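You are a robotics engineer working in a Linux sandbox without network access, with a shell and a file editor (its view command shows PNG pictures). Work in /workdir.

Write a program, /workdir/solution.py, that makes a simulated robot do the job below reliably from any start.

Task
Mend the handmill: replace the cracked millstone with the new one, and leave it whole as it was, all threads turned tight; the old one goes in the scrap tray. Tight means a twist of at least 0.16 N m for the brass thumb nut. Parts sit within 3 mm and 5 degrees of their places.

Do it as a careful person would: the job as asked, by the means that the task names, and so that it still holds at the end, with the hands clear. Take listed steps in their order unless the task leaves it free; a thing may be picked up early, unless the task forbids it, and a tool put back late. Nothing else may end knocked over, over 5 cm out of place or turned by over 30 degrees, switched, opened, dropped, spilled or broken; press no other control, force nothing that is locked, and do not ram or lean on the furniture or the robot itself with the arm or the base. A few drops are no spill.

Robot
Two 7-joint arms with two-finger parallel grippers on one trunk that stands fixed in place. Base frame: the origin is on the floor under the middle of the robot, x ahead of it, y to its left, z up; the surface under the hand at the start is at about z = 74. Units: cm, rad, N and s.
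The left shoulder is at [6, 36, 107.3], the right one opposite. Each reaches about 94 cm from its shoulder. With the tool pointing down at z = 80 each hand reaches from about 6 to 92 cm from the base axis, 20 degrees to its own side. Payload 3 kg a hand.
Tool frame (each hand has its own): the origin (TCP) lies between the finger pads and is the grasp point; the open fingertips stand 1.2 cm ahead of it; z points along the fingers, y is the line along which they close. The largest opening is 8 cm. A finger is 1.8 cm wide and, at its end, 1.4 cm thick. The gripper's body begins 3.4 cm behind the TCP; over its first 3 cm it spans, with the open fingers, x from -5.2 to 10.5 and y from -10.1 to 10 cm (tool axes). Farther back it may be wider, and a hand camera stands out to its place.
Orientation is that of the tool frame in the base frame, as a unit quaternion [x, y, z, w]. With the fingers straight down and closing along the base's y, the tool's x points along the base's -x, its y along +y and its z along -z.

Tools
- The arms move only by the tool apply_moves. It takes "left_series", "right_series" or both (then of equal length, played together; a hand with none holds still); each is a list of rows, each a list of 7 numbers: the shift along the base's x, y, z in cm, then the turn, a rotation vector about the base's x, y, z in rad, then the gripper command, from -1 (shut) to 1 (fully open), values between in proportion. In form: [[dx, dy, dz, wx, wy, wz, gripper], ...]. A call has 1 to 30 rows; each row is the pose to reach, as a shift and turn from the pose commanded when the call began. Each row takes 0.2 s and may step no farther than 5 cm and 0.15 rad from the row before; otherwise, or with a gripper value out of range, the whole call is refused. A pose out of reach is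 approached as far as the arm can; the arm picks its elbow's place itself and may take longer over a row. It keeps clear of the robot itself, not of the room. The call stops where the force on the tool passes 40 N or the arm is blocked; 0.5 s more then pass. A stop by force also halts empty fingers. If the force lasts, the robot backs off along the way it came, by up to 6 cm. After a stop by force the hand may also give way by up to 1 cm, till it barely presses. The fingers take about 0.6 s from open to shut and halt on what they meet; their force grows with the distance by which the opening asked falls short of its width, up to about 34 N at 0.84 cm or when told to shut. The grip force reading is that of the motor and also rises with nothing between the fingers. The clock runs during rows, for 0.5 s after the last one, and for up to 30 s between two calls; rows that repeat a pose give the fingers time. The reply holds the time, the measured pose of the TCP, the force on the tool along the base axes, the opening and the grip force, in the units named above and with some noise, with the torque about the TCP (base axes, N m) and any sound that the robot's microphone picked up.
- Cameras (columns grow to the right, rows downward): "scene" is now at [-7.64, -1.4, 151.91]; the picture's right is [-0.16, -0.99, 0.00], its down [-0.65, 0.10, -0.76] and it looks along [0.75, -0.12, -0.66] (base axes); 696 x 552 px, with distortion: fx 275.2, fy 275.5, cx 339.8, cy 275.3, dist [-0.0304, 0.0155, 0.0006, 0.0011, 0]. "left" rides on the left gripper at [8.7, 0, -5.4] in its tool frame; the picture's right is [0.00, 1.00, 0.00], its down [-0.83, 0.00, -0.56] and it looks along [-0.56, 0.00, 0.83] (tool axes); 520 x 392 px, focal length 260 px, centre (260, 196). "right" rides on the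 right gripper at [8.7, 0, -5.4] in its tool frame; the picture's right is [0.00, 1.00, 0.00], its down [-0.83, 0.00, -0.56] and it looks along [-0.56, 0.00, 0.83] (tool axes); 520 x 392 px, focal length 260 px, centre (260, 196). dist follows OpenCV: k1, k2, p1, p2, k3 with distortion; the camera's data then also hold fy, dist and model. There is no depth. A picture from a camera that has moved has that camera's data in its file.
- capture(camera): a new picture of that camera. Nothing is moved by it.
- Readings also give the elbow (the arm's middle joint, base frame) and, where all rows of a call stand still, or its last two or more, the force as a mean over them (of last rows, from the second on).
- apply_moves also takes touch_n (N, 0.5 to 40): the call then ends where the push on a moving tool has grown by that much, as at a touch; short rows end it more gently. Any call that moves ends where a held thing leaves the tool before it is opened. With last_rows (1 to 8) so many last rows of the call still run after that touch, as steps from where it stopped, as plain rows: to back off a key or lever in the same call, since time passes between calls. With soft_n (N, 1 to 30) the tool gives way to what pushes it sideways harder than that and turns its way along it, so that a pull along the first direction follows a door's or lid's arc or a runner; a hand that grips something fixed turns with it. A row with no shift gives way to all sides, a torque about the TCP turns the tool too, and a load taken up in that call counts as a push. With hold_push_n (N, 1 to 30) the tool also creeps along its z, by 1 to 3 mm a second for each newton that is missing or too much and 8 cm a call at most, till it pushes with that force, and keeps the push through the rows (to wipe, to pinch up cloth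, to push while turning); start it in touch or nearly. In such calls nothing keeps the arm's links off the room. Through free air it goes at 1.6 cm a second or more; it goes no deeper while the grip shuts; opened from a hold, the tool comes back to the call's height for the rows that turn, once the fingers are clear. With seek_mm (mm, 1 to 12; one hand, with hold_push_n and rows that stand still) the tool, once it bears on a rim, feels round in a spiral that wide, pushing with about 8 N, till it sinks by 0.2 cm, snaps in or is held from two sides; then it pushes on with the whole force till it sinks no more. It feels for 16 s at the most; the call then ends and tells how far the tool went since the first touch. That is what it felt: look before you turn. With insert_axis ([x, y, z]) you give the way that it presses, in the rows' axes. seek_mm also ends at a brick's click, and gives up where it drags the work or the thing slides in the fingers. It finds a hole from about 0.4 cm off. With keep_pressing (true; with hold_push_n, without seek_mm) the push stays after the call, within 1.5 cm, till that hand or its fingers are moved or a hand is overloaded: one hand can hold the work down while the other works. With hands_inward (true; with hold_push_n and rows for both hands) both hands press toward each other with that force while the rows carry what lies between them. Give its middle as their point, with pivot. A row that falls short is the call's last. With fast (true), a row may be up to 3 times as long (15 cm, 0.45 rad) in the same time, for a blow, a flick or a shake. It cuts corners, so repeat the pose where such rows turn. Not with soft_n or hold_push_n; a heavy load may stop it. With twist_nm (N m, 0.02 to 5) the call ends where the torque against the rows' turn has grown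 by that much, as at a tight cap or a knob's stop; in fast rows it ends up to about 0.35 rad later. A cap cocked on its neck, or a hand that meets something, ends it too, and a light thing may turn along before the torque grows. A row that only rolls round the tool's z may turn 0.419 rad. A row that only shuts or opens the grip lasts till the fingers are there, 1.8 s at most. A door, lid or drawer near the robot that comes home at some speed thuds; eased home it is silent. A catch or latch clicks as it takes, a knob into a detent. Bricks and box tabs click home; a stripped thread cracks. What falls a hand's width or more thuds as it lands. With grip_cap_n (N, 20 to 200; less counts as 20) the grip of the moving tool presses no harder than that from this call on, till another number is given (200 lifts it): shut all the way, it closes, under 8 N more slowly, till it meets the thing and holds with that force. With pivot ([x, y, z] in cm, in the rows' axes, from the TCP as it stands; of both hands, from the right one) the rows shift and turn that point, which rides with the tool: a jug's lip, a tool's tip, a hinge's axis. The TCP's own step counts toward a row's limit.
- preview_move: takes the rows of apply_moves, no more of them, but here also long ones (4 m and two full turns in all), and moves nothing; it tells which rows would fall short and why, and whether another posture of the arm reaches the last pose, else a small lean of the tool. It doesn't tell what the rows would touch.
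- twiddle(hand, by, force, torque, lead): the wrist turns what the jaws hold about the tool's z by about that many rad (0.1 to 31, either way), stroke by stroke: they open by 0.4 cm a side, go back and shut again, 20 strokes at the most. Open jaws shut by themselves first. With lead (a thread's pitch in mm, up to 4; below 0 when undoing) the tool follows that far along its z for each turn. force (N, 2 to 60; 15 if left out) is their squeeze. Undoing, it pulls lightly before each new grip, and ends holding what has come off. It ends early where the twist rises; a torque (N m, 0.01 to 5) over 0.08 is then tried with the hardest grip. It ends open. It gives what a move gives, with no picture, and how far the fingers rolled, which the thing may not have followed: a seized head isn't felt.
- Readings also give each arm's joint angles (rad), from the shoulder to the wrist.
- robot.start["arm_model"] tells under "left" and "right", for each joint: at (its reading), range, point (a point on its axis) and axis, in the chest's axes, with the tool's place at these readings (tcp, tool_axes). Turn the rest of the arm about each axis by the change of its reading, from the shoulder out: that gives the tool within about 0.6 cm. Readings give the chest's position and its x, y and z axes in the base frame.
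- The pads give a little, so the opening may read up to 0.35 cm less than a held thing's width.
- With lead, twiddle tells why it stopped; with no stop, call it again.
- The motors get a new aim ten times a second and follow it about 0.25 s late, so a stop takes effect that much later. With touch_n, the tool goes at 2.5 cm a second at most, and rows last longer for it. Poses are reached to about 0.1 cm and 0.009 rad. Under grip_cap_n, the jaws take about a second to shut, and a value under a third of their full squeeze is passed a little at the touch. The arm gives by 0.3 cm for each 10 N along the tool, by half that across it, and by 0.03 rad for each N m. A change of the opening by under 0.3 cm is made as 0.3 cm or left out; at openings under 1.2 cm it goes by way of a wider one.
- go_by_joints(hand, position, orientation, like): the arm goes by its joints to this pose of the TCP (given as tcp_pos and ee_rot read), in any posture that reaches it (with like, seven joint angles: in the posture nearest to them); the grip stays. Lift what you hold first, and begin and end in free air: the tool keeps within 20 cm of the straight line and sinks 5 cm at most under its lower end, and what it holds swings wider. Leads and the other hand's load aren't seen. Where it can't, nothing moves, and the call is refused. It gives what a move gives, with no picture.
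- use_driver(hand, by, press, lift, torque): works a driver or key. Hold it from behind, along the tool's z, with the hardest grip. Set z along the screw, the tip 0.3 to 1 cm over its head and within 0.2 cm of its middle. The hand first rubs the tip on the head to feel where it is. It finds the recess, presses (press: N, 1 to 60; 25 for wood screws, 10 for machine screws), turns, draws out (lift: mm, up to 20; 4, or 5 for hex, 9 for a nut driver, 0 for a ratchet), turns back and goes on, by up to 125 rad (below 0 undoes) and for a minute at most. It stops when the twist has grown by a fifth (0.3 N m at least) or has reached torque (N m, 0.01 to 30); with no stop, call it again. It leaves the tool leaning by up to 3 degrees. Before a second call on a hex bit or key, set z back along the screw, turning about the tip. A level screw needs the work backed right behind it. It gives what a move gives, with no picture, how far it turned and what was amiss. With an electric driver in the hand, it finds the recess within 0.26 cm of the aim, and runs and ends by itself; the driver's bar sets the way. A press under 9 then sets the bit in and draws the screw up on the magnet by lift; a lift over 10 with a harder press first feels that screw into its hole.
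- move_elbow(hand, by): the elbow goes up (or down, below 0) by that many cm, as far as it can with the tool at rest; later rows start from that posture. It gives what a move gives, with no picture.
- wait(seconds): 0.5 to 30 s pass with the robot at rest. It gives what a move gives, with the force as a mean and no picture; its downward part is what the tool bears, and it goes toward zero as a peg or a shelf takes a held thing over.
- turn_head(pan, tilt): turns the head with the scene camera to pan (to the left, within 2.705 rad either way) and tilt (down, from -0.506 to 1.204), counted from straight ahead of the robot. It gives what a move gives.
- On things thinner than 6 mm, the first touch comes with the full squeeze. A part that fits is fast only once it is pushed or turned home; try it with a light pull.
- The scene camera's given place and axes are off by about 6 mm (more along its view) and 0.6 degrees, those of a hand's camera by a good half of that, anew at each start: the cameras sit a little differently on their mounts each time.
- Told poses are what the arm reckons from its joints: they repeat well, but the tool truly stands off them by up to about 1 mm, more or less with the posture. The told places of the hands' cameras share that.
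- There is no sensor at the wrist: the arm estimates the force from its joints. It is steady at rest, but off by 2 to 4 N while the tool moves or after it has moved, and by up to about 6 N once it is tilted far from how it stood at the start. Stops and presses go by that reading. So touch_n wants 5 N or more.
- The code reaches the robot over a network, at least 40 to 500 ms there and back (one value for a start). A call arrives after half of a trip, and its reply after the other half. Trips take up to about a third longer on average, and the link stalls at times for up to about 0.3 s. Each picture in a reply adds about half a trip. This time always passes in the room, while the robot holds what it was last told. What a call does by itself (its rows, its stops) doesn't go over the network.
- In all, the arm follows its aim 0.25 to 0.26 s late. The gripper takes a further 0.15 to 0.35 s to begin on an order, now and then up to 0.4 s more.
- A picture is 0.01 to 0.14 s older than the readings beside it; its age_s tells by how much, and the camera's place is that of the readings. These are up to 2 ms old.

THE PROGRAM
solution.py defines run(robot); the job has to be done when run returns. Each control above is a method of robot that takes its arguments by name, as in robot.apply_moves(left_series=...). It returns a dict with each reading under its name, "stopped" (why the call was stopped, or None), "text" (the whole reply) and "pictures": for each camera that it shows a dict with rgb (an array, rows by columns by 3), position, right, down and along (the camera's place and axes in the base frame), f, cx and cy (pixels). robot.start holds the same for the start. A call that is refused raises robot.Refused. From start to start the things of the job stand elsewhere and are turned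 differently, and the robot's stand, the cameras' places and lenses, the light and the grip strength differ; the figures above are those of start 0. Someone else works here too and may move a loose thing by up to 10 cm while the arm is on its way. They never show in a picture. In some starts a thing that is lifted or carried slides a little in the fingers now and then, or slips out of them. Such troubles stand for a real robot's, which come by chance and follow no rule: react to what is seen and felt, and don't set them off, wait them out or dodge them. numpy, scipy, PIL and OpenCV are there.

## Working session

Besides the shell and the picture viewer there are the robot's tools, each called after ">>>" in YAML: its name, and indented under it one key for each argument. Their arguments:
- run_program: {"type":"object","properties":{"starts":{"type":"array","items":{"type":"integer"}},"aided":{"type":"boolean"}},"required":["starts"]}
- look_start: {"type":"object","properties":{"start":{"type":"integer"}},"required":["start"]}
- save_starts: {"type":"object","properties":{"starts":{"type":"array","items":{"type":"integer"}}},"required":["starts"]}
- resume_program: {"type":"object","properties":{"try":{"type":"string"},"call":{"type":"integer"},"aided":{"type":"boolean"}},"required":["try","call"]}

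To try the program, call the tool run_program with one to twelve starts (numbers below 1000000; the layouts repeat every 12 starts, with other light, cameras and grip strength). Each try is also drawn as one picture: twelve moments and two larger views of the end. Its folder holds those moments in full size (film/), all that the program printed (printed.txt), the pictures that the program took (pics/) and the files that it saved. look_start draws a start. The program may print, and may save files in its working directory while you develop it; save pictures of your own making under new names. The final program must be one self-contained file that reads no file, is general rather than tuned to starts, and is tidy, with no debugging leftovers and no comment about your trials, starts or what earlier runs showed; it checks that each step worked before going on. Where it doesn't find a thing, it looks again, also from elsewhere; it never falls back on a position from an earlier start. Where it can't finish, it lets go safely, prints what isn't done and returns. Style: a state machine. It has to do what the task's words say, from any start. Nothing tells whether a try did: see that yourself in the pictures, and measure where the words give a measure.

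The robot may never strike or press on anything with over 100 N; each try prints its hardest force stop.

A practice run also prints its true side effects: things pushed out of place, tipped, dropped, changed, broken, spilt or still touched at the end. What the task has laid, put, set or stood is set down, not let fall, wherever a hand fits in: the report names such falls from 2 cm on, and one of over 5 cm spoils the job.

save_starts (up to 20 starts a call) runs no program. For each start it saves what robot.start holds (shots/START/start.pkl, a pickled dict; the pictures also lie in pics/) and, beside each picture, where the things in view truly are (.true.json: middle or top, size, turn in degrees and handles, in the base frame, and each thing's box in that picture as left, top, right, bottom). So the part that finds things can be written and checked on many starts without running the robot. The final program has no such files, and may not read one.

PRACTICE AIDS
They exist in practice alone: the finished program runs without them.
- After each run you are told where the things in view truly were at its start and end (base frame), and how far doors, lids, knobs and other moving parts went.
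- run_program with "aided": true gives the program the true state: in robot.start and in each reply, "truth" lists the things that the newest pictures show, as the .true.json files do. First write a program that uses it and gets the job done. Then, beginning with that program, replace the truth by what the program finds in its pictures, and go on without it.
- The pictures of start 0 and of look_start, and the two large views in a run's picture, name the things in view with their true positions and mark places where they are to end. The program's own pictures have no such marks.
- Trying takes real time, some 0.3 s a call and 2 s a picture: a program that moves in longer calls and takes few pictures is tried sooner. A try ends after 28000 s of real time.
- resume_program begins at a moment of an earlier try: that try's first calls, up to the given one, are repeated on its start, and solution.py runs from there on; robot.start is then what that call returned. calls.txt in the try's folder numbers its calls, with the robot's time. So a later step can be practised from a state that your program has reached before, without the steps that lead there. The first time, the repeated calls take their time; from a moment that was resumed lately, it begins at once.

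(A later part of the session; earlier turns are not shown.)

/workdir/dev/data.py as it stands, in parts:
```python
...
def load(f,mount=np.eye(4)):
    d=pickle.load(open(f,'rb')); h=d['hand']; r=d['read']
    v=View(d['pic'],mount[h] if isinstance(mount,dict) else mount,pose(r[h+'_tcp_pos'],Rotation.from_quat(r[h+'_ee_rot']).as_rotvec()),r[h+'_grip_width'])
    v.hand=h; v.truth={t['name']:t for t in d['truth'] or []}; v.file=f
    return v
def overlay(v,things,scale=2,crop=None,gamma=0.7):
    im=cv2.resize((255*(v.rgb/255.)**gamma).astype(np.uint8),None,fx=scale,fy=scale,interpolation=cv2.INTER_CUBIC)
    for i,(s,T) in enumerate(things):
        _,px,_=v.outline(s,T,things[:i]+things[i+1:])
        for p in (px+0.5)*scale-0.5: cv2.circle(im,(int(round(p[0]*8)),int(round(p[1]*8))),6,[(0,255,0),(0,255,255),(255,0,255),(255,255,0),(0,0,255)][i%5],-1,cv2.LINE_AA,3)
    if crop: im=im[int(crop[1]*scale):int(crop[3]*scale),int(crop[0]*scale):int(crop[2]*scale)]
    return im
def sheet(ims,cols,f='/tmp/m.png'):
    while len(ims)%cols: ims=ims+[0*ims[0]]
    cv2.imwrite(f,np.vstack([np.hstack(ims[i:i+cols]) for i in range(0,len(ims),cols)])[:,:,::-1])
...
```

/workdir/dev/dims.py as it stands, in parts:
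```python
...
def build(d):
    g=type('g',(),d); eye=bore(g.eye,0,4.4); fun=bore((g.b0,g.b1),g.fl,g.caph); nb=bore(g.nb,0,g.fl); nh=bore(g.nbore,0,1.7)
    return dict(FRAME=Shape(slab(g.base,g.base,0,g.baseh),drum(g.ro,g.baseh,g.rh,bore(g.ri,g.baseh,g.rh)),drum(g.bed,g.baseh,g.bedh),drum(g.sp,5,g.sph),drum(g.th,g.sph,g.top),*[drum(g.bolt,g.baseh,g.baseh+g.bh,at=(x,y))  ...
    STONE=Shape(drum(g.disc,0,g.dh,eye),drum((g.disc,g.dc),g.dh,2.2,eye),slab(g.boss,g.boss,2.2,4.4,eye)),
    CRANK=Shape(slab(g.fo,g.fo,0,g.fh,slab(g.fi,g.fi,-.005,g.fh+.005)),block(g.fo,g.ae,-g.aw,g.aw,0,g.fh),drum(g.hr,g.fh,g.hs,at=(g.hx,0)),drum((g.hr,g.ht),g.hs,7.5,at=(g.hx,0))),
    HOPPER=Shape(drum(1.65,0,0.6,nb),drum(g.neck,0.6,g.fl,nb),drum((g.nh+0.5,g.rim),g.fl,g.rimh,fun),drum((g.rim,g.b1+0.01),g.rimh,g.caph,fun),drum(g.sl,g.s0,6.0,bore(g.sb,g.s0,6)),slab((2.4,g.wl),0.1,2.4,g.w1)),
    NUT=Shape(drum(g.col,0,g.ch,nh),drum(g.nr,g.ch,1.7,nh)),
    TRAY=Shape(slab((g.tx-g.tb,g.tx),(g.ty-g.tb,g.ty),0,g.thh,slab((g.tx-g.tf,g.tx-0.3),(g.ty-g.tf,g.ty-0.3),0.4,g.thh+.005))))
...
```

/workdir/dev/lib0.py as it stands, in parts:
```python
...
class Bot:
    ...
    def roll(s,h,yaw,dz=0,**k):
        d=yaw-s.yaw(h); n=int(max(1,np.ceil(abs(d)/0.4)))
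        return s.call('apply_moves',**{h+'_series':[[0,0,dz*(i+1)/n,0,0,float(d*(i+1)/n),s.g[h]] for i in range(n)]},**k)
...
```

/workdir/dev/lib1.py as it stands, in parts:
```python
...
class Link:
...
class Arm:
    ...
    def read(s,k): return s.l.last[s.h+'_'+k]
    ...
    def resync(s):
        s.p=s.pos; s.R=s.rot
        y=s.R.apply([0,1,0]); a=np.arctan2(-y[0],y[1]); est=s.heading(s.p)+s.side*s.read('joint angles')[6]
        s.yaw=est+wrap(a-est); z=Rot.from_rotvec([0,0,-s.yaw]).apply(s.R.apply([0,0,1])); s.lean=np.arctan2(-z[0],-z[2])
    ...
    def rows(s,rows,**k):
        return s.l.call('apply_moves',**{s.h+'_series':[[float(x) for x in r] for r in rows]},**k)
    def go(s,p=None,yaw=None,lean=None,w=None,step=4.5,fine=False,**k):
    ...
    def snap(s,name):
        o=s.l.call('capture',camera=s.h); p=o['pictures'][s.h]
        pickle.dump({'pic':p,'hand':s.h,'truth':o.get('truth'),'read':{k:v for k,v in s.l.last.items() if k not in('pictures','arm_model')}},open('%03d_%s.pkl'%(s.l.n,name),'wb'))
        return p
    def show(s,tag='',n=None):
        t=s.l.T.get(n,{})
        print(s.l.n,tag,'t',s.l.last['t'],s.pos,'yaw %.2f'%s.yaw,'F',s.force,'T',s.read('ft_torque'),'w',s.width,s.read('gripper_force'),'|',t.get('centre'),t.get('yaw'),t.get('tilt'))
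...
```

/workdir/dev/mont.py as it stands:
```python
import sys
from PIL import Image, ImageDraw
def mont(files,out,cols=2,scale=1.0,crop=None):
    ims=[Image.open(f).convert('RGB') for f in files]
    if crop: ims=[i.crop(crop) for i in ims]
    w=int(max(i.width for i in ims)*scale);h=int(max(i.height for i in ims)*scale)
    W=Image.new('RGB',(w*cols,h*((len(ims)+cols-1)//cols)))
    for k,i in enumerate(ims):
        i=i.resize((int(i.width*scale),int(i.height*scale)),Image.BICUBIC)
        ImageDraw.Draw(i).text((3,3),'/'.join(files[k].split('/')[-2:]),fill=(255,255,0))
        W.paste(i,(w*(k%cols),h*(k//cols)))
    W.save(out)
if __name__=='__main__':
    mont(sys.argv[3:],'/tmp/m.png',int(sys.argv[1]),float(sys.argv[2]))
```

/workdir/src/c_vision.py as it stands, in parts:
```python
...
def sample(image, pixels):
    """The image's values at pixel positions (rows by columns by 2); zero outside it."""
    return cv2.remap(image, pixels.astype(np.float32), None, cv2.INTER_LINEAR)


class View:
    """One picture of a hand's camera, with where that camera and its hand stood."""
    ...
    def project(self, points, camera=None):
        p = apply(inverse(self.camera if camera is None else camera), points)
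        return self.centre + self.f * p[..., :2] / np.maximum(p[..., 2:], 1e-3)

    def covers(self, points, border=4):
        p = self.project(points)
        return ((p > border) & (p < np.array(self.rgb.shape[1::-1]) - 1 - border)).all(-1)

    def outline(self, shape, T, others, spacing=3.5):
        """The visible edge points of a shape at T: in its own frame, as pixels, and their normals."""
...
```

View /tmp/m.png

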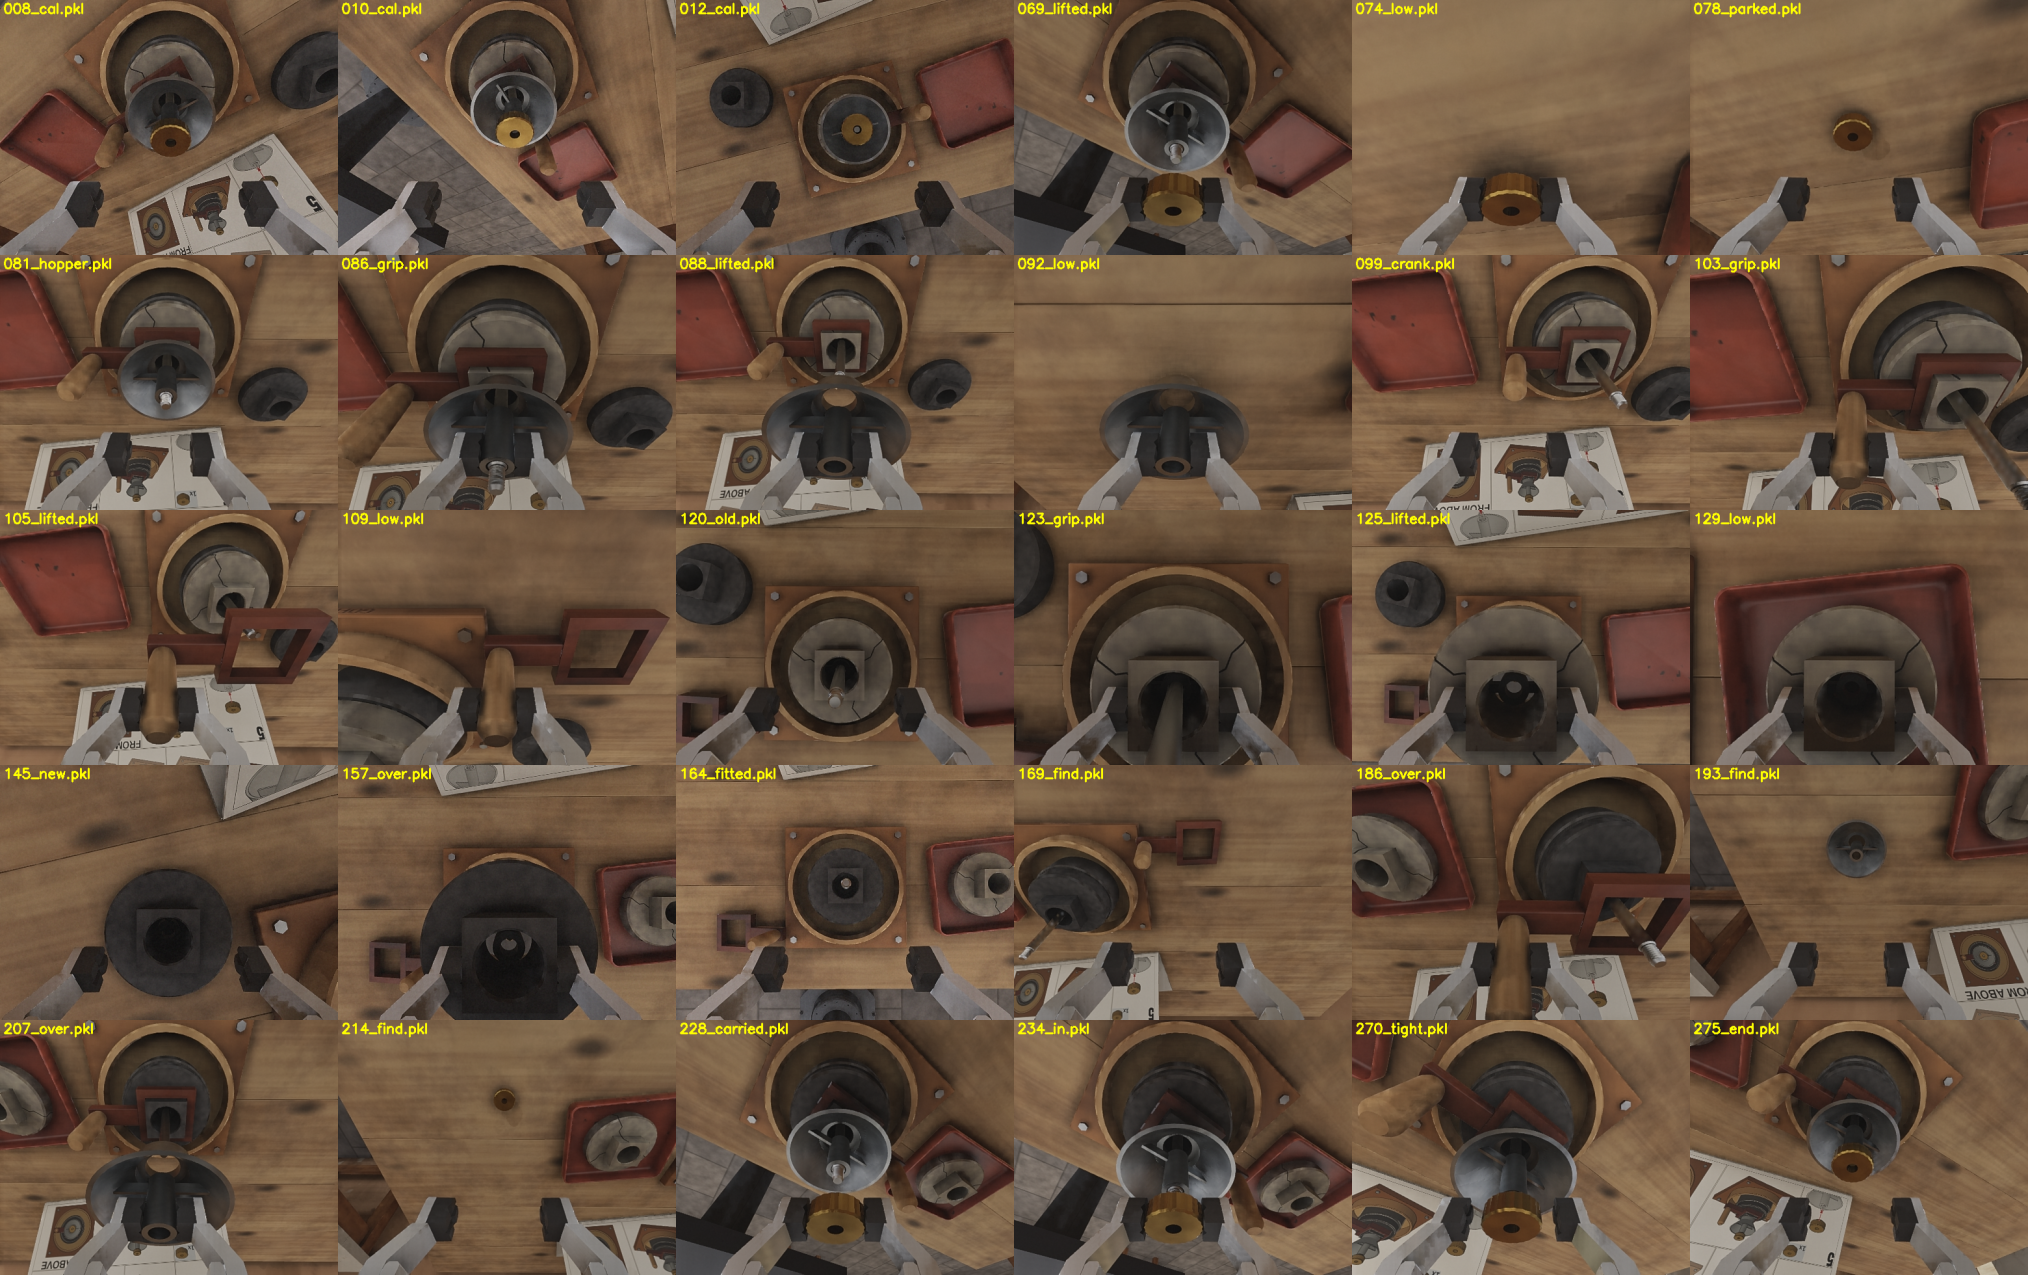

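```bash
cd /workdir/dev && cat > t4.py <<'E'
from data import *
import dims
D,cams=pickle.load(open('dims.pkl','rb')); S=dims.build(D)
runs=['007_start7','008_start0','008_start1','008_start2','008_start4','008_start5']
ims=[]
for r,n in [('008_start0','008'),('008_start0','010'),('008_start0','214'),('008_start0','169'),('008_start1','006'),('008_start2','003')]:
    v=load(glob.glob(f'../runs/{r}/{n}_*.pkl')[0])
    L=np.log(cv2.GaussianBlur(v.rgb.astype(np.float32),(0,0),1)+5)
    a=L[...,0]-L[...,1]; b=L[...,1]-L[...,2]
    for x in (a,b): 
        pass
    ims+=[v.rgb]+[cv2.applyColorMap(np.clip((x+0.2)*200,0,255).astype(np.uint8),cv2.COLORMAP_TURBO)[...,::-1] for x in (a,b)]
sheet([cv2.resize(i,None,fx=.62,fy=.62,interpolation=cv2.INTER_AREA) for i in ims],6)
# table colour across starts
for s in range(12):
    d=pickle.load(open(f'../shots/{s}/start.pkl','rb'))
    out=[]
    for h in('left','right'):
        v=View(d['pictures'][h],np.eye(4),np.eye(4),8)
        g=np.array([(x,y,74) for x in range(60,90) for y in range(-55,55)],float); g=g[v.covers(g)]
        c=sample(v.rgb,v.project(g)[None])[0].astype(float); L=np.log(c+5)
        out+=[np.median(L[:,0]-L[:,1]),np.median(L[:,1]-L[:,2]),np.median(c[:,1]),v.grain*100]
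    print(s,np.array(out))
E
python3 t4.py
```

```text
0 [ 0.25  0.29 93.    1.33  0.24  0.3  84.    0.99]
1 [  0.18   0.24 103.     1.41   0.2    0.27  82.     1.36]
2 [ 0.29  0.35 91.    0.98  0.24  0.31 95.    0.94]
3 [  0.21   0.26 112.     0.94   0.27   0.31 111.     0.87]
4 [  0.16   0.27 110.     1.27   0.18   0.26 108.     1.52]
5 [  0.21   0.28 115.     1.     0.24   0.3  101.     1.32]
6 [ 0.24  0.29 95.    1.29  0.23  0.3  97.    1.39]
7 [  0.25   0.3  113.     1.18   0.22   0.29 121.     1.41]
8 [  0.18   0.3  128.     0.92   0.19   0.31 130.     1.4 ]
9 [  0.26   0.33 101.     0.97   0.26   0.34  88.     1.19]
10 [  0.19   0.27 104.     1.38   0.22   0.29  81.     1.28]
11 [  0.24   0.31  94.     0.95   0.27   0.31 103.     0.94]
```

View /tmp/m.png

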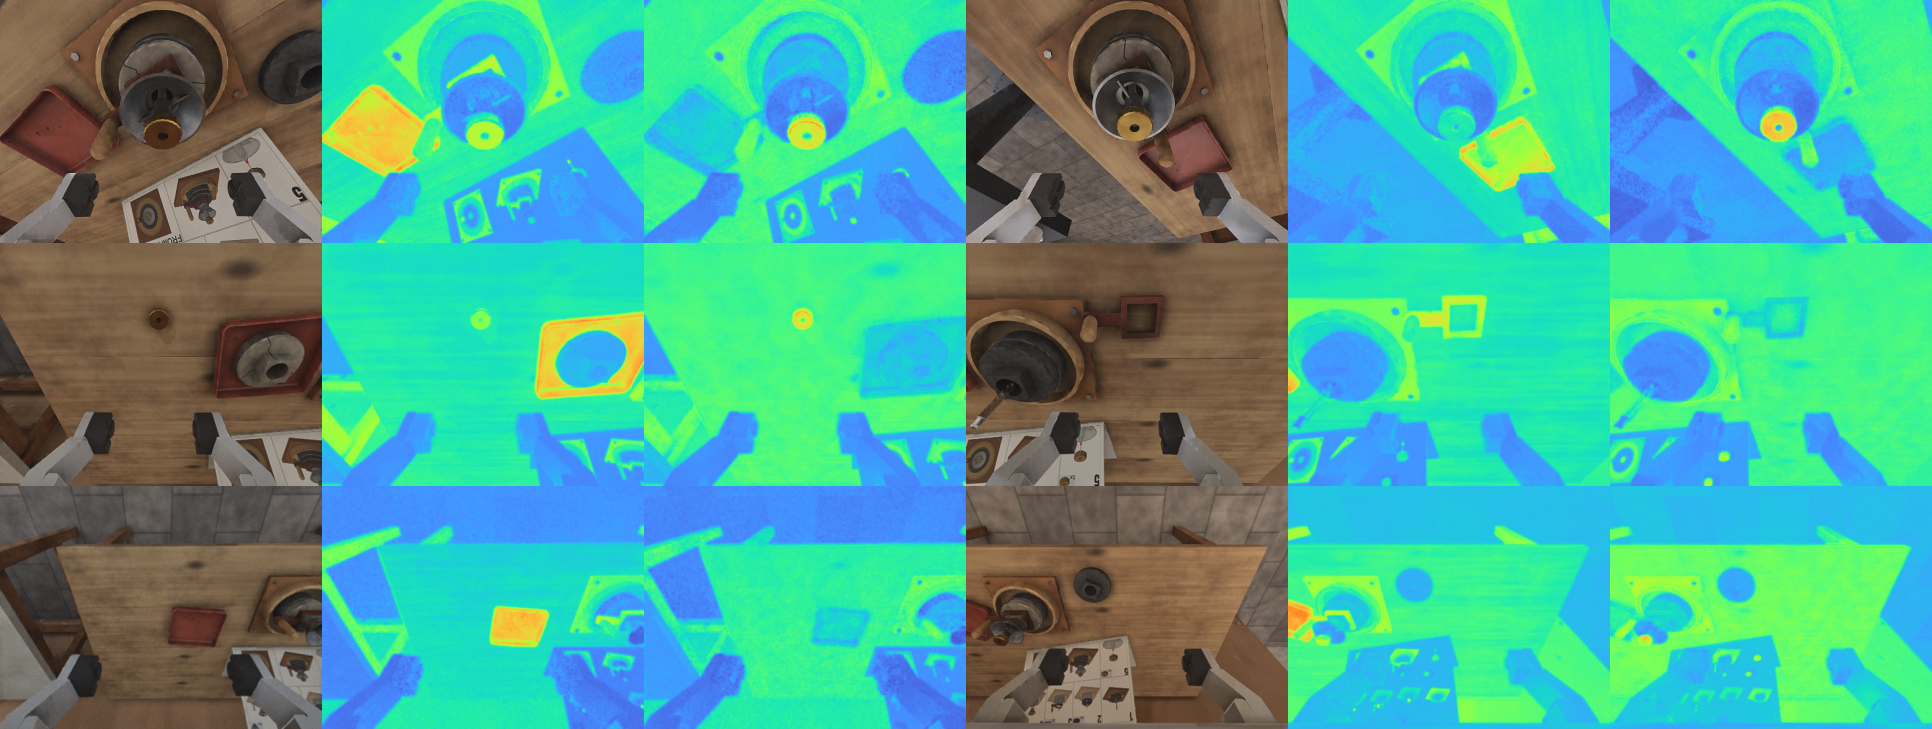

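```bash
cd /workdir/runs && for r in 003_start3 004_start3 005_start3 006_start3; do echo == $r; grep -B1 -i twiddle $r/calls.txt | cut -c1-200 | tail -8; grep -i -E "rolled|twist" $r/printed.txt | cut -c1-330 | head -5; done; echo; sed -n '22,34p;262,275p' 008_start0/calls.txt | cut -c1-150; grep -i -E "rolled" 008_start0/out.txt | cut -c1-400
```

```text
== 003_start3
11 112.2 s capture
12 147.6 s twiddle
13 147.9 s capture
14 183.5 s twiddle
15 183.7 s capture
16 219.6 s twiddle
17 219.8 s capture
18 239.3 s twiddle
['t: 40.0', 'right_tcp_pos: [72.98, 0.01, 90.18]', 'right_ee_rot: [1.0, -0.006, 0.0, -0.001]', 'right_contact_force: [-0.6, -0.6, 1.5]', 'right_mean force: [-0.55, -0.63, 1.48]', 'right_ft_torque: [0.17, -0.13, 0.07]', 'right_grip_width: 4.85', 'right_gripper_force: 0.0', 'right_joint angles: [0.133, 0.955, 0.574, 1.171, -0.506,
['t: 76.4', 'right_tcp_pos: [73.01, 0.02, 90.3]', 'right_ee_rot: [1.0, -0.006, 0.003, 0.0]', 'right_contact_force: [0.5, -0.2, 0.6]', 'right_mean force: [0.51, -0.18, 0.54]', 'right_ft_torque: [-0.03, 0.08, 0.06]', 'right_grip_width: 4.83', 'right_gripper_force: 0.0', 'right_joint angles: [0.161, 0.937, 0.525, 1.176, -0.463, 1.1
['t: 112.0', 'right_tcp_pos: [72.98, -0.0, 90.42]', 'right_ee_rot: [1.0, -0.006, 0.004, -0.005]', 'right_contact_force: [-1.5, 0.7, 0.6]', 'right_mean force: [-1.53, 0.63, 0.58]', 'right_ft_torque: [-0.05, -0.06, 0.07]', 'right_grip_width: 4.85', 'right_gripper_force: 0.0', 'right_joint angles: [0.164, 0.925, 0.511, 1.19, -0.443
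['t: 147.6', 'right_tcp_pos: [72.95, 0.01, 90.56]', 'right_ee_rot: [1.0, -0.005, 0.002, -0.006]', 'right_contact_force: [-0.2, 0.2, 0.6]', 'right_mean force: [-0.22, 0.21, 0.64]', 'right_ft_torque: [-0.02, 0.02, 0.16]', 'right_grip_width: 4.85', 'right_gripper_force: 0.1', 'right_joint angles: [0.168, 0.922, 0.506, 1.19, -0.433,
['t: 183.5', 'right_tcp_pos: [72.95, 0.01, 90.74]', 'right_ee_rot: [1.0, -0.003, 0.0, -0.007]', 'right_contact_force: [-0.2, -0.5, 0.3]', 'right_mean force: [-0.21, -0.43, 0.23]', 'right_ft_torque: [0.0, -0.13, -0.08]', 'right_grip_width: 4.85', 'right_gripper_force: 0.0', 'right_joint angles: [0.168, 0.922, 0.504, 1.187, -0.426
== 004_start3
11 112.2 s capture
12 147.6 s twiddle
13 147.9 s capture
14 183.5 s twiddle
15 183.7 s capture
16 219.6 s twiddle
17 219.8 s capture
18 239.3 s twiddle
== 005_start3
11 112.2 s capture
12 147.6 s twiddle
13 147.9 s capture
14 183.5 s twiddle
15 183.7 s capture
16 219.6 s twiddle
17 219.8 s capture
18 239.3 s twiddle
rolled t 244.0 [73.03, 0.08, 94.45] rv [-0.01   0.004  0.01 ] F [0.0, 0.1, -0.5] T [-0.16, -0.02, 0.04] w 3.12 36.3 None
== 006_start3
11 112.2 s capture
12 147.6 s twiddle
13 147.9 s capture
14 183.5 s twiddle
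15 183.7 s capture
16 219.6 s twiddle
17 219.8 s capture
18 239.3 s twiddle

22 40.3 s apply_moves
23 42.5 s apply_moves
24 43.5 s apply_moves
25 44.5 s apply_moves
26 47.2 s apply_moves
27 50.6 s apply_moves
28 52.7 s apply_moves
29 55.0 s apply_moves
30 57.0 s apply_moves
31 58.9 s apply_moves
32 62.3 s apply_moves
33 63.5 s apply_moves
34 65.7 s apply_moves
262 438.8 s apply_moves
263 440.7 s apply_moves
264 444.1 s apply_moves
265 445.5 s apply_moves
266 447.7 s apply_moves
267 449.7 s apply_moves
268 451.1 s apply_moves
269 481.1 s twiddle
270 481.4 s capture
271 495.2 s twiddle
272 495.6 s capture
273 496.7 s apply_moves
274 497.9 s apply_moves
275 498.2 s capture
   # 269 twiddle ['stops so far: 1, the hardest at 40 N', 'fingers rolled: 6.912', 'strokes: 4', 'stopped: the twist at the wrist rose to the torque asked for']
   # 271 twiddle ['stops so far: 1, the hardest at 40 N', 'fingers rolled: 0.017', 'strokes: 2', 'stopped: the twist at the wrist rose to the torque asked for']
```

```bash
cd /workdir && cat dev/lib1.py > solution.py && cat >> solution.py <<'E'
def run(robot):
    l=Link(robot); L=Arm(l,'left'); R=Arm(l,'right')
    for a in (L,R): a.go([52,32*a.side,113],0,0,w=8)
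    def pv(rows):
        t=time.time(); o=robot.preview_move(right_series=rows); print('PV',round(time.time()-t,1),{k:(v if k!='text' else v[:600]) for k,v in o.items() if k!='pictures'})
    pv([[10,10,-20,0,0,1,1],[10,10,-30,0,0,2.5,1],[10,10,-30,0,0,3.5,1]])
    pv([[10,10,-20,0,0,1,1],[45,10,-30,0,0,1,1],[10,10,-30,0,0,0,1]])
    pv([[10,10,-20,0,0,-1.5,1],[10,10,-30,0,0,-2.8,1]])
    R.go([90,-32,113]); R.show('short'); R.rows([[-3,0,0,0,0,0,1]]); R.show('back 3'); R.resync(); R.go([52,-32,113],0,0)
    R.go(yaw=-2.6); R.show('short'); print(R.read('joint angles')); R.rows([[0,0,0,0,0,0.3,1]]); print(R.read('joint angles')); R.resync(); R.go([52,-32,113],0,0)
    for a in (L,R):
        a.go([62,6*a.side,104],-a.side*np.pi/2,-1.0); a.show('lean'); print(a.read('joint angles'),a.read('elbow'))
        a.go([62,6*a.side,104],-a.side*np.pi/2,-1.57); a.show('lean'); print(a.read('joint angles'),a.read('elbow'))
    robot.capture(camera='scene'); R.snap('other'); L.snap('other')
E
```

```text
(no output)
```

>>> run_program:
  starts: [0]
  aided: true

```text
start 0: the program ran to its end; ended at 36 s after 18 calls; force stops 0; side effects: none; picture: runs/009_start0/film.png
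truly, at the start (base frame, cm): new millstone middle [83.9, 13.8, 76.2], turned 167.0 degrees; wooden handmill crank middle [73.0, -8.0, 84.9], turned -90.0 degrees; tin handmill hopper middle [73.0, -5.0, 85.8], turned -90.0 degrees; brass thumb nut middle [73.0, -5.0, 89.7], turned -90.0 degrees; cracked millstone middle [73.0, -5.0, 81.2], turned -90.0 degrees; scrap top [73.4, -29.3, 74.4], turned -84.0 degrees; scrap tray middle [73.4, -29.3, 75.3], turned -84.0 degrees
truly, at the end (base frame, cm): new millstone middle [83.9, 13.8, 76.2], turned 167.0 degrees; wooden handmill crank middle [73.0, -8.0, 84.9], turned -90.0 degrees; tin handmill hopper middle [73.0, -5.0, 85.8], turned -90.0 degrees; brass thumb nut middle [73.0, -5.0, 89.7], turned -90.0 degrees; cracked millstone middle [73.0, -5.0, 81.2], turned -90.0 degrees; scrap top [73.4, -29.3, 74.4], turned -84.0 degrees; scrap tray middle [73.4, -29.3, 75.3], turned -84.0 degrees
 is at the shoulder); short by 1.6 cm and 0.192 rad; another posture of the arm reaches the last pose)', 'right hand would fall short': 'row 2 (row 2: joint 7 at its end (1 is at the shoulder); short by 1.6 cm and 0.192 rad; another posture of the arm reaches the last pose)', 'truth': [{'name': 'new millstone', 'centre': [83.9, 13.8, 76.2], 'size': [11.2, 11.2, 4.4], 'yaw': 167.0, 'tilt': 0, 'foot_top_z': [74.0, 78.4]}, {'name': 'wooden handmill crank', 'centre': [73.0, -8.0, 84.9], 'size': [12.5, 6.6, 7.5], 'yaw': -90.0, 'tilt': 0, 'foot_top_z': [81.2, 88.7]}, {'name': 'tin handmill hopper', 'centre': [73.0, -5.0, 85.8], 'size': [8.4, 8.4, 6.0], 'yaw': -90.0, 'tilt': 0, 'foot_top_z': [82.8, 88.8]}, {'name': 'brass thumb nut', 'centre': [73.0, -5.0, 89.7], 'size': [3.2, 3.2, 1.7], 'yaw': -90.0, 'tilt': 0, 'foot_top_z':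 [88.9, 90.6]}, {'name': 'cracked millstone', 'centre': [73.0, -5.0, 81.2], 'size': [11.2, 11.2, 4.4], 'yaw': -90.0, 'tilt': 0, 'foot_top_z': [79.0, 83.4]}, {'name': 'scrap', 'top': [73.4, -29.3, 74.4], 'size': [17.4, 15.4], 'yaw': -84.0}, {'name': 'scrap tray', 'centre': [73.4, -29.3, 75.3], 'size': [18.0, 16.0, 2.6], 'yaw': -84.0, 'tilt': 0, 'foot_top_z': [74.0, 76.6]}]}
   SHORT right [8.39 0.02 0.06] [0.044, 0.911, 0.024, 0.522, -0.021, 1.71, 0.056]
3 short t 7.2 [ 81.61 -32.02 112.94] yaw 0.00 F [-1.2  0.1  1.2] T [0.01, -0.07, 0.08] w 7.99 0.0 | None None None
4 back 3 t 9.3 [ 78.62 -32.04 112.99] yaw 0.00 F [ 0.1  0.3 -0.2] T [0.07, 0.02, -0.08] w 7.99 0.0 | None None None
6 short t 15.8 [ 51.93 -32.09 113.01] yaw -2.60 F [-0.2  1.4  0.5] T [-0.09, 0.04, 0.07] w 7.99 0.0 | None None None
[-1.34, -0.883, 1.082, 2.183, 0.754, 1.503, 2.066]
[-1.342, -0.883, 1.087, 2.178, 0.754, 1.503, 1.775]
9 lean t 26.8 [ 62.02   6.06 103.95] yaw -1.57 F [-2.3 -1.2  1.1] T [0.04, -0.14, 0.08] w 7.99 0.0 | None None None
[0.471, 0.237, -0.188, 2.009, 1.285, 1.047, -2.073] [20.29, 30.4, 136.09]
10 lean t 28.6 [ 61.98   5.95 103.95] yaw -1.57 F [-1.8  0.7  0.1] T [-0.21, -0.17, 0.13] w 7.99 0.0 | None None None
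[0.298, 0.379, -0.126, 2.039, 1.742, 1.484, -2.423] [24.69, 31.29, 133.6]
11 lean t 32.4 [ 61.92  -5.95 103.99] yaw 1.57 F [ 0.   2.4 -1.2] T [0.22, -0.31, 0.53] w 7.99 0.0 | None None None
[-0.375, 0.3, 0.738, 2.026, 1.075, 0.864, -1.998] [22.19, -36.42, 135.7]
12 lean t 34.2 [ 61.95  -6.05 103.95] yaw 1.57 F [-2.6  2.8 -2.5] T [0.34, -0.39, 0.54] w 7.99 0.1 | None None None
[-0.572, 0.531, 0.857, 2.039, 1.464, 1.136, -2.429] [26.7, -41.99, 131.8]
```

```bash
cd /workdir && grep PV runs/009_start0/printed.txt | sed "s/'truth.*//" ; ls runs/009_start0/pics; python3 dev/mont.py 3 1.0 $(ls runs/009_start0/pics/*.png | tail -3)
```

```text
PV 0.3 {'stopped': None, 'text': 'every row is in reach', 'every row is in reach': '', 
PV 0.6 {'stopped': None, 'text': 'right hand would fall short: row 2, 3 (row 2: the arm is stretched; short by 11.9 cm and 0.0 rad; another posture of the arm reaches the last pose)', 'right hand would fall short': 'row 2, 3 (row 2: the arm is stretched; short by 11.9 cm and 0.0 rad; another posture of the arm reaches the last pose)', 
PV 0.6 {'stopped': None, 'text': 'right hand would fall short: row 2 (row 2: joint 7 at its end (1 is at the shoulder); short by 1.6 cm and 0.192 rad; another posture of the arm reaches the last pose)', 'right hand would fall short': 'row 2 (row 2: joint 7 at its end (1 is at the shoulder); short by 1.6 cm and 0.192 rad; another posture of the arm reaches the last pose)', 
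000_left.json
000_left.png
000_right.json
000_right.png
000_scene.json
000_scene.png
021_scene.json
021_scene.png
022_right.json
022_right.png
023_left.json
023_left.png
```

View /tmp/m.png

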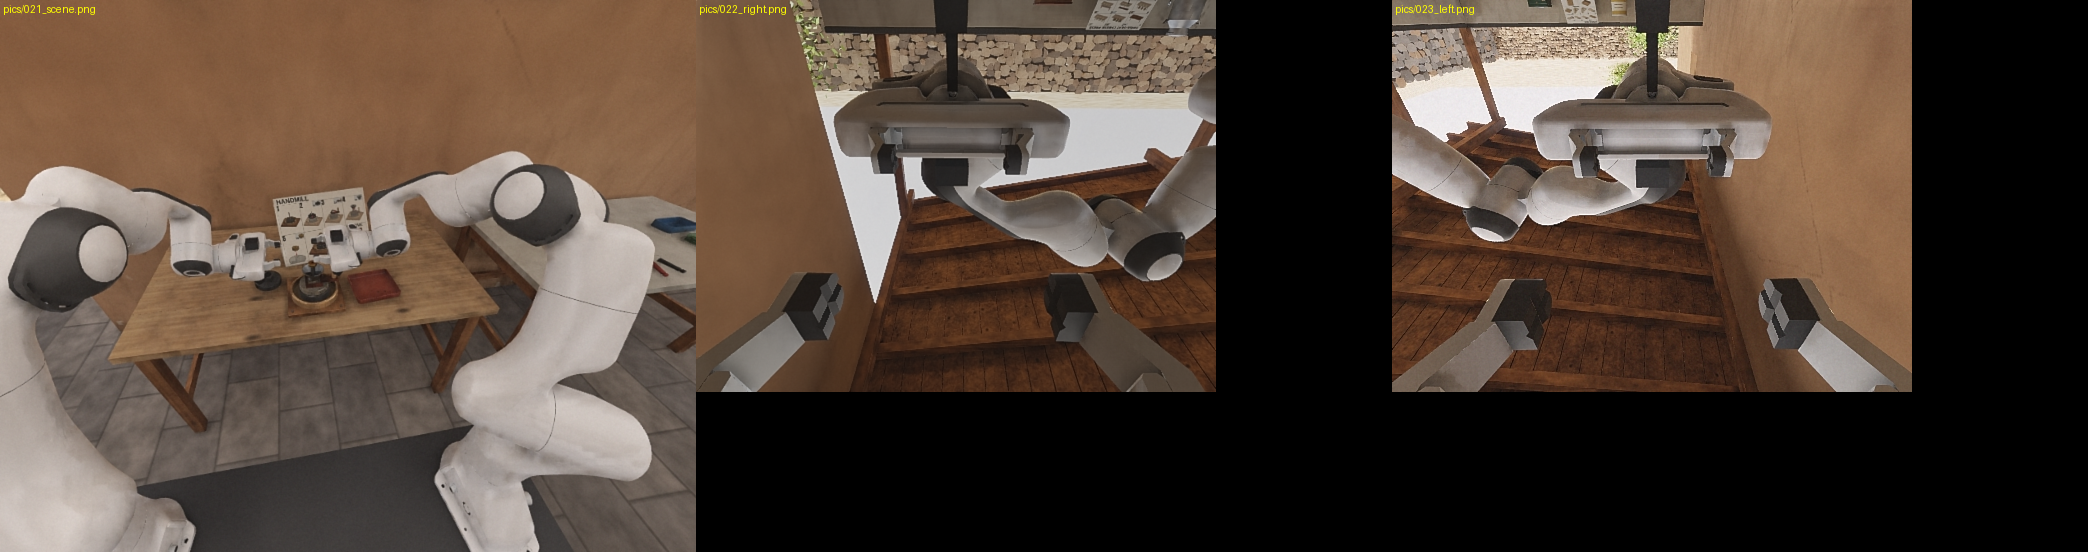

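```bash
cd /workdir/src && cat > a_geometry.py <<'E'
"""Mend the handmill: swap the cracked millstone for the new one.

A state machine takes the mill apart (nut, hopper, crank, old stone), lays the old stone in the
scrap tray and builds the mill up again round the new one. Things are found by their colours
and measured by laying models of them onto the edges in the hand cameras' pictures.
Units are cm, rad, N and s.
"""
import itertools

import cv2
import numpy as np
from scipy import ndimage
from scipy.spatial import ConvexHull
from scipy.spatial.transform import Rotation

RANDOM = np.random.default_rng(0)
UP = np.array([0.0, 0.0, 1.0])


# ---------------------------------------------------------------- poses

def pose(shift=(0, 0, 0), turn=(0, 0, 0)):
    """A 4 x 4 pose from a shift and a rotation vector."""
    T = np.eye(4)
    T[:3, :3] = cv2.Rodrigues(np.array(turn, float))[0]
    T[:3, 3] = shift
    return T


def level(x=0.0, y=0.0, z=0.0, yaw=0.0):
    return pose((x, y, z), (0, 0, yaw))


def inverse(T):
    return np.linalg.inv(T)


def apply(T, points):
    return np.asarray(points, float) @ T[:3, :3].T + T[:3, 3]


def moved(T, shift=(0, 0, 0), turn=(0, 0, 0)):
    """T shifted, and turned about its own origin, both in the base's axes."""
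    return pose(T[:3, 3] + shift, turn) @ pose(-T[:3, 3]) @ T


def raised(T, by):
    return level(z=by) @ T


def difference(A, B):
    """The shift and the turn (base axes) that lead from A to B."""
    return B[:3, 3] - A[:3, 3], Rotation.from_matrix(B[:3, :3] @ A[:3, :3].T).as_rotvec()


def norm(v):
    return np.linalg.norm(v, axis=-1)


def apart(A, B):
    return norm(A[:3, 3] - B[:3, 3])


def unit(v):
    return v / np.maximum(norm(v), 1e-9)[..., None]


def wrap(angle, period=2 * np.pi):
    return (angle + period / 2) % period - period / 2


def around(count):
    return np.linspace(0, 2 * np.pi, count, endpoint=False)


def yaw_of(T):
    return np.arctan2(T[1, 0] - T[0, 1], T[0, 0] + T[1, 1])


def tilt_of(T):
    return np.arccos(np.clip(T[2, 2], -1, 1))


def tool_pose(position, yaw, lean=0.0):
    """Fingers down; at yaw 0 the camera is on the robot's side, and a lean raises it."""
    return pose(position, (0, 0, yaw)) @ pose(turn=(0, np.pi + lean, 0))


# ---------------------------------------------------------------- shapes

WOOD, GREY, RED, BRASS, STAINED, UNKNOWN = range(6)


class Prism:
    """A convex piece between two level polygons, with another such piece as its hole."""

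    def __init__(self, bottom, top, hole=None):
        self.bottom, self.top, self.hole = bottom, top, hole
        sides = unit(np.cross(np.roll(bottom, -1, 0) - bottom, top - bottom))
        self.normals = np.vstack([sides, UP, -UP])
        self.offsets = np.r_[(sides * bottom).sum(1), top[0, 2], -bottom[0, 2]]

    def distance(self, points):
        d = (self.normals @ points.T - self.offsets[:, None]).max(0)
        return d if self.hole is None else np.maximum(d, -self.hole.sideways(points))

    def sideways(self, points):
        """The distance from this piece if it had no top, as a hole has none."""
        return np.delete(self.normals @ points.T - self.offsets[:, None], -2, 0).max(0)

    def span(self, eye, rays):
        """Where rays from the eye enter and leave the piece, as parts of their length."""
        rate = self.normals @ rays.T + 1e-12
        t = (self.offsets - self.normals @ eye)[:, None] / rate
        return np.where(rate < 0, t, 0).max(0), np.where(rate > 0, t, 1).min(0).clip(max=1)

    def hit(self, eye, rays):
        """Where rays from the eye first cut into the piece; infinite for those that don't."""
        enter, leave = self.span(eye, rays)
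        graze = 0.02 / norm(rays)
        if self.hole is not None:
            a, b = self.hole.span(eye, rays)
            enter = np.where((a < enter + graze) & (a < b), np.maximum(b, enter), enter)
        return np.where(leave - np.maximum(enter, 0) > graze, enter, np.inf)

    def edges(self, eye=None):
        """Both ends of the edges; with an eye, only those that are sharp or on the outline."""
        upright = slice(None)
        if eye is not None and len(self.top) > 4:
            facing = self.normals[:-2] @ eye > self.offsets[:-2]
            upright = facing != np.roll(facing, 1)
        return (np.vstack([self.bottom, self.top, self.bottom[upright]]),
                np.vstack([np.roll(self.bottom, -1, 0), np.roll(self.top, -1, 0), self.top[upright]]))


def upright_prism(outline, z0, z1, hole=None, widen=1.0):
    corners = np.c_[outline, np.zeros(len(outline))]
    middle = corners.mean(0)
    return Prism(corners + z0 * UP, middle + widen * (corners - middle) + z1 * UP, hole)


def drum(radius, z0, z1, hole=None, x=0.0):
    """A cylinder, or with a pair of radii a cone."""
    r0, r1 = np.broadcast_to(radius, 2)
    angles = around(int(16 + 4 * r1))
    return upright_prism(np.c_[x + r0 * np.cos(angles), r0 * np.sin(angles)], z0, z1, hole, r1 / r0)


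def block(x0, x1, y0, y1, z0, z1, **more):
    return upright_prism([(x0, y0), (x1, y0), (x1, y1), (x0, y1)], z0, z1, **more)


def slab(half_x, half_y, z0, z1, hole=None, widen=1.0):
    return block(-half_x, half_x, -half_y, half_y, z0, z1, hole=hole, widen=widen)


def along(edges, spacing):
    """Evenly spread points on sets of edges, with the edges' directions."""
    starts, ends = map(np.vstack, zip(*edges))
    length = np.r_[0, np.cumsum(norm(ends - starts))]
    s = np.arange(spacing / 2, length[-1], spacing)
    i = np.searchsorted(length, s) - 1
    way = unit(ends - starts)[i]
    return starts[i] + way * (s - length[i])[:, None], way


class Shape:
    """A rigid body made of prisms, all of one colour or each of its own."""

    def __init__(self, colours, *pieces):
        self.pieces, self.colours = pieces, np.broadcast_to(colours, len(pieces))
        self.holes = list(dict.fromkeys(p.hole for p in pieces if p.hole is not None))
        corners = np.vstack([ring for p in pieces for ring in (p.bottom, p.top)])
        self.low, self.high = corners.min(0), corners.max(0)
        self.middle = (self.low + self.high) / 2
        self.radius = norm(corners - self.middle).max()
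        self.skin = np.vstack([corners, along([p.edges() for p in (*pieces, *self.holes)], 0.6)[0]])

    def distance(self, points, limit=3.0):
        """About how far points lie outside the body, up to the limit; below 0 inside it."""
        d = np.full(len(points), limit)
        near = ((points > self.low - limit) & (points < self.high + limit)).all(1)
        if near.any():
            d[near] = np.min([p.distance(points[near]) for p in self.pieces], 0).clip(max=limit)
        return d

    def hit(self, eye, rays):
        """Where rays from the eye first cut into the body, and its colour there."""
        t = np.full((len(self.pieces), len(rays)), np.inf)
        near = norm(np.cross(unit(rays), self.middle - eye)) <= self.radius
        if near.any():
            t[:, near] = [p.hit(eye, rays[near]) for p in self.pieces]
        return t.min(0), self.colours[t.argmin(0)]

    def hides(self, eye, points):
        return np.isfinite(self.hit(eye, points - eye)[0])

    def edges(self, eye, spacing):
        """Points and directions of the edges that can be seen from the eye."""
        points, ways = along([p.edges(eye) for p in (*self.pieces, *self.holes)], spacing)
        seen = ~self.hides(eye, points) & (self.distance(points) < 0.03)
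        return points[seen], ways[seen]

    def dots(self, count):
        """Points just under the body's surface that can be seen from somewhere above, with their colours."""
        eye = self.middle + 10 * self.radius * UP
        rays = 2 * (RANDOM.uniform(self.low, self.high, (8 * count, 3)) - eye)
        t, colours = self.hit(eye, rays)
        met = np.flatnonzero(np.isfinite(t))[:count]
        return eye + t[met, None] * rays[met], colours[met]


def gap(these, those):
    """The least distance between two sets of (shape, pose) pairs, up to 3 cm."""
    least = 3.0
    for (a, A), (b, B) in itertools.product(these, those):
        if norm(apply(A, a.middle) - apply(B, b.middle)) < a.radius + b.radius + least:
            T = inverse(B) @ A
            least = min(least, b.distance(apply(T, a.skin)).min(), a.distance(apply(inverse(T), b.skin)).min())
    return least


E
cat > b_models.py <<'E'
# ---------------------------------------------------------------- models
# A part's origin lies at its foot, on the mill's axis; its x points along the crank.

TABLE_Z = 74.0
SPINDLE_TOP = 16.0
FRAME = Shape([STAINED, WOOD] + [GREY] * 7,
              slab(10.78, 10.78, 0, 1.5), drum(9.4, 1.5, 4.2, drum(8.6, 0, 4.21)), drum(5.85, 1.5, 5.0),
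              drum(0.5, 5.0, 14.7), drum(0.4, 14.7, SPINDLE_TOP - 0.1),
              *[block(x - 0.48, x + 0.48, y - 0.48, y + 0.48, 1.5, 2.0) for x in (-9.2, 9.2) for y in (-9.2, 9.2)])
EYE = drum(1.7, -0.01, 4.41)
STONE = Shape(GREY, drum(5.6, 0, 1.9, EYE), drum((5.6, 5.45), 1.9, 2.2, EYE), slab(2.3, 2.3, 2.2, 4.4, EYE))
CRANK = Shape([RED, RED, WOOD, WOOD],
              slab(3.3, 3.3, 0, 1.3, slab(2.37, 2.37, -0.01, 1.31)), block(3.3, 9.2, -1.07, 1.07, 0, 1.3),
              drum(1.0, 1.3, 6.92, x=8), drum((1.0, 0.6), 6.92, 7.5, x=8))
THROAT = drum(1.38, -0.01, 1.31)
HOPPER = Shape(GREY, drum(1.65, 0, 0.6, THROAT), drum(2.15, 0.6, 1.3, THROAT),
               drum((2.0, 4.2), 1.3, 4.57, drum((1.83, 3.92), 1.29, 4.58)),
               drum(0.9, 2.35, 6.0, drum(0.55, 2.34, 6.01)), slab(2.45, 0.08, 2.4, 3.36, widen=1.26))
BORE = drum(0.4, -0.01, 1.71)
NUT = Shape(BRASS, drum(0.75, 0, 0.48, BORE), drum(1.54, 0.48, 1.7, BORE))
TRAY = Shape(RED, slab(8.7, 7.72, 0, 2.55, slab(8.3, 7.33, 0.4, 2.56, widen=1.047), widen=1.034))

PALM = Shape(UNKNOWN, slab(2.1, 10.1, -4.6, -3.4), slab(3.0, 10.3, -11, -4.6), drum(5.0, -28, -11),
             block(-5.2, -2.8, -1.9, 1.9, -10, -4.4), block(6.7, 10.7, -1.7, 1.7, -8.5, -3.6),
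             block(3.0, 10.0, -0.8, 0.8, -10, -7.5))
WRIST = Shape(UNKNOWN, block(0, 15, -8, 8, -27, -15))


def fingers(opening):
    """Both fingers, in the tool's frame."""
    a = opening / 2
    return Shape(UNKNOWN, block(-0.9, 0.9, a, a + 1.4, -1.2, 1.2), block(-0.9, 0.9, -a - 1.4, -a, -1.2, 1.2),
                 block(-1.1, 1.1, a, a + 2.7, -3.6, -1.2), block(-1.1, 1.1, -a - 2.7, -a, -3.6, -1.2))


E
cd ../dev && cat > t5.py <<'E'
from data import *
ims=[]
for f in sorted(glob.glob('../runs/009_start0/0*.pkl')):
    v=load(f); r=pickle.load(open(f,'rb'))['read']; h='left' if v.hand=='right' else 'right'
    T=pose(r[h+'_tcp_pos'],Rotation.from_quat(r[h+'_ee_rot']).as_rotvec())
    ims.append(overlay(v,[(PALM,T),(fingers(8),T)],3,(100,0,420,230)))
sheet(ims,2)
E
python3 t5.py
```

```text
(no output)
```

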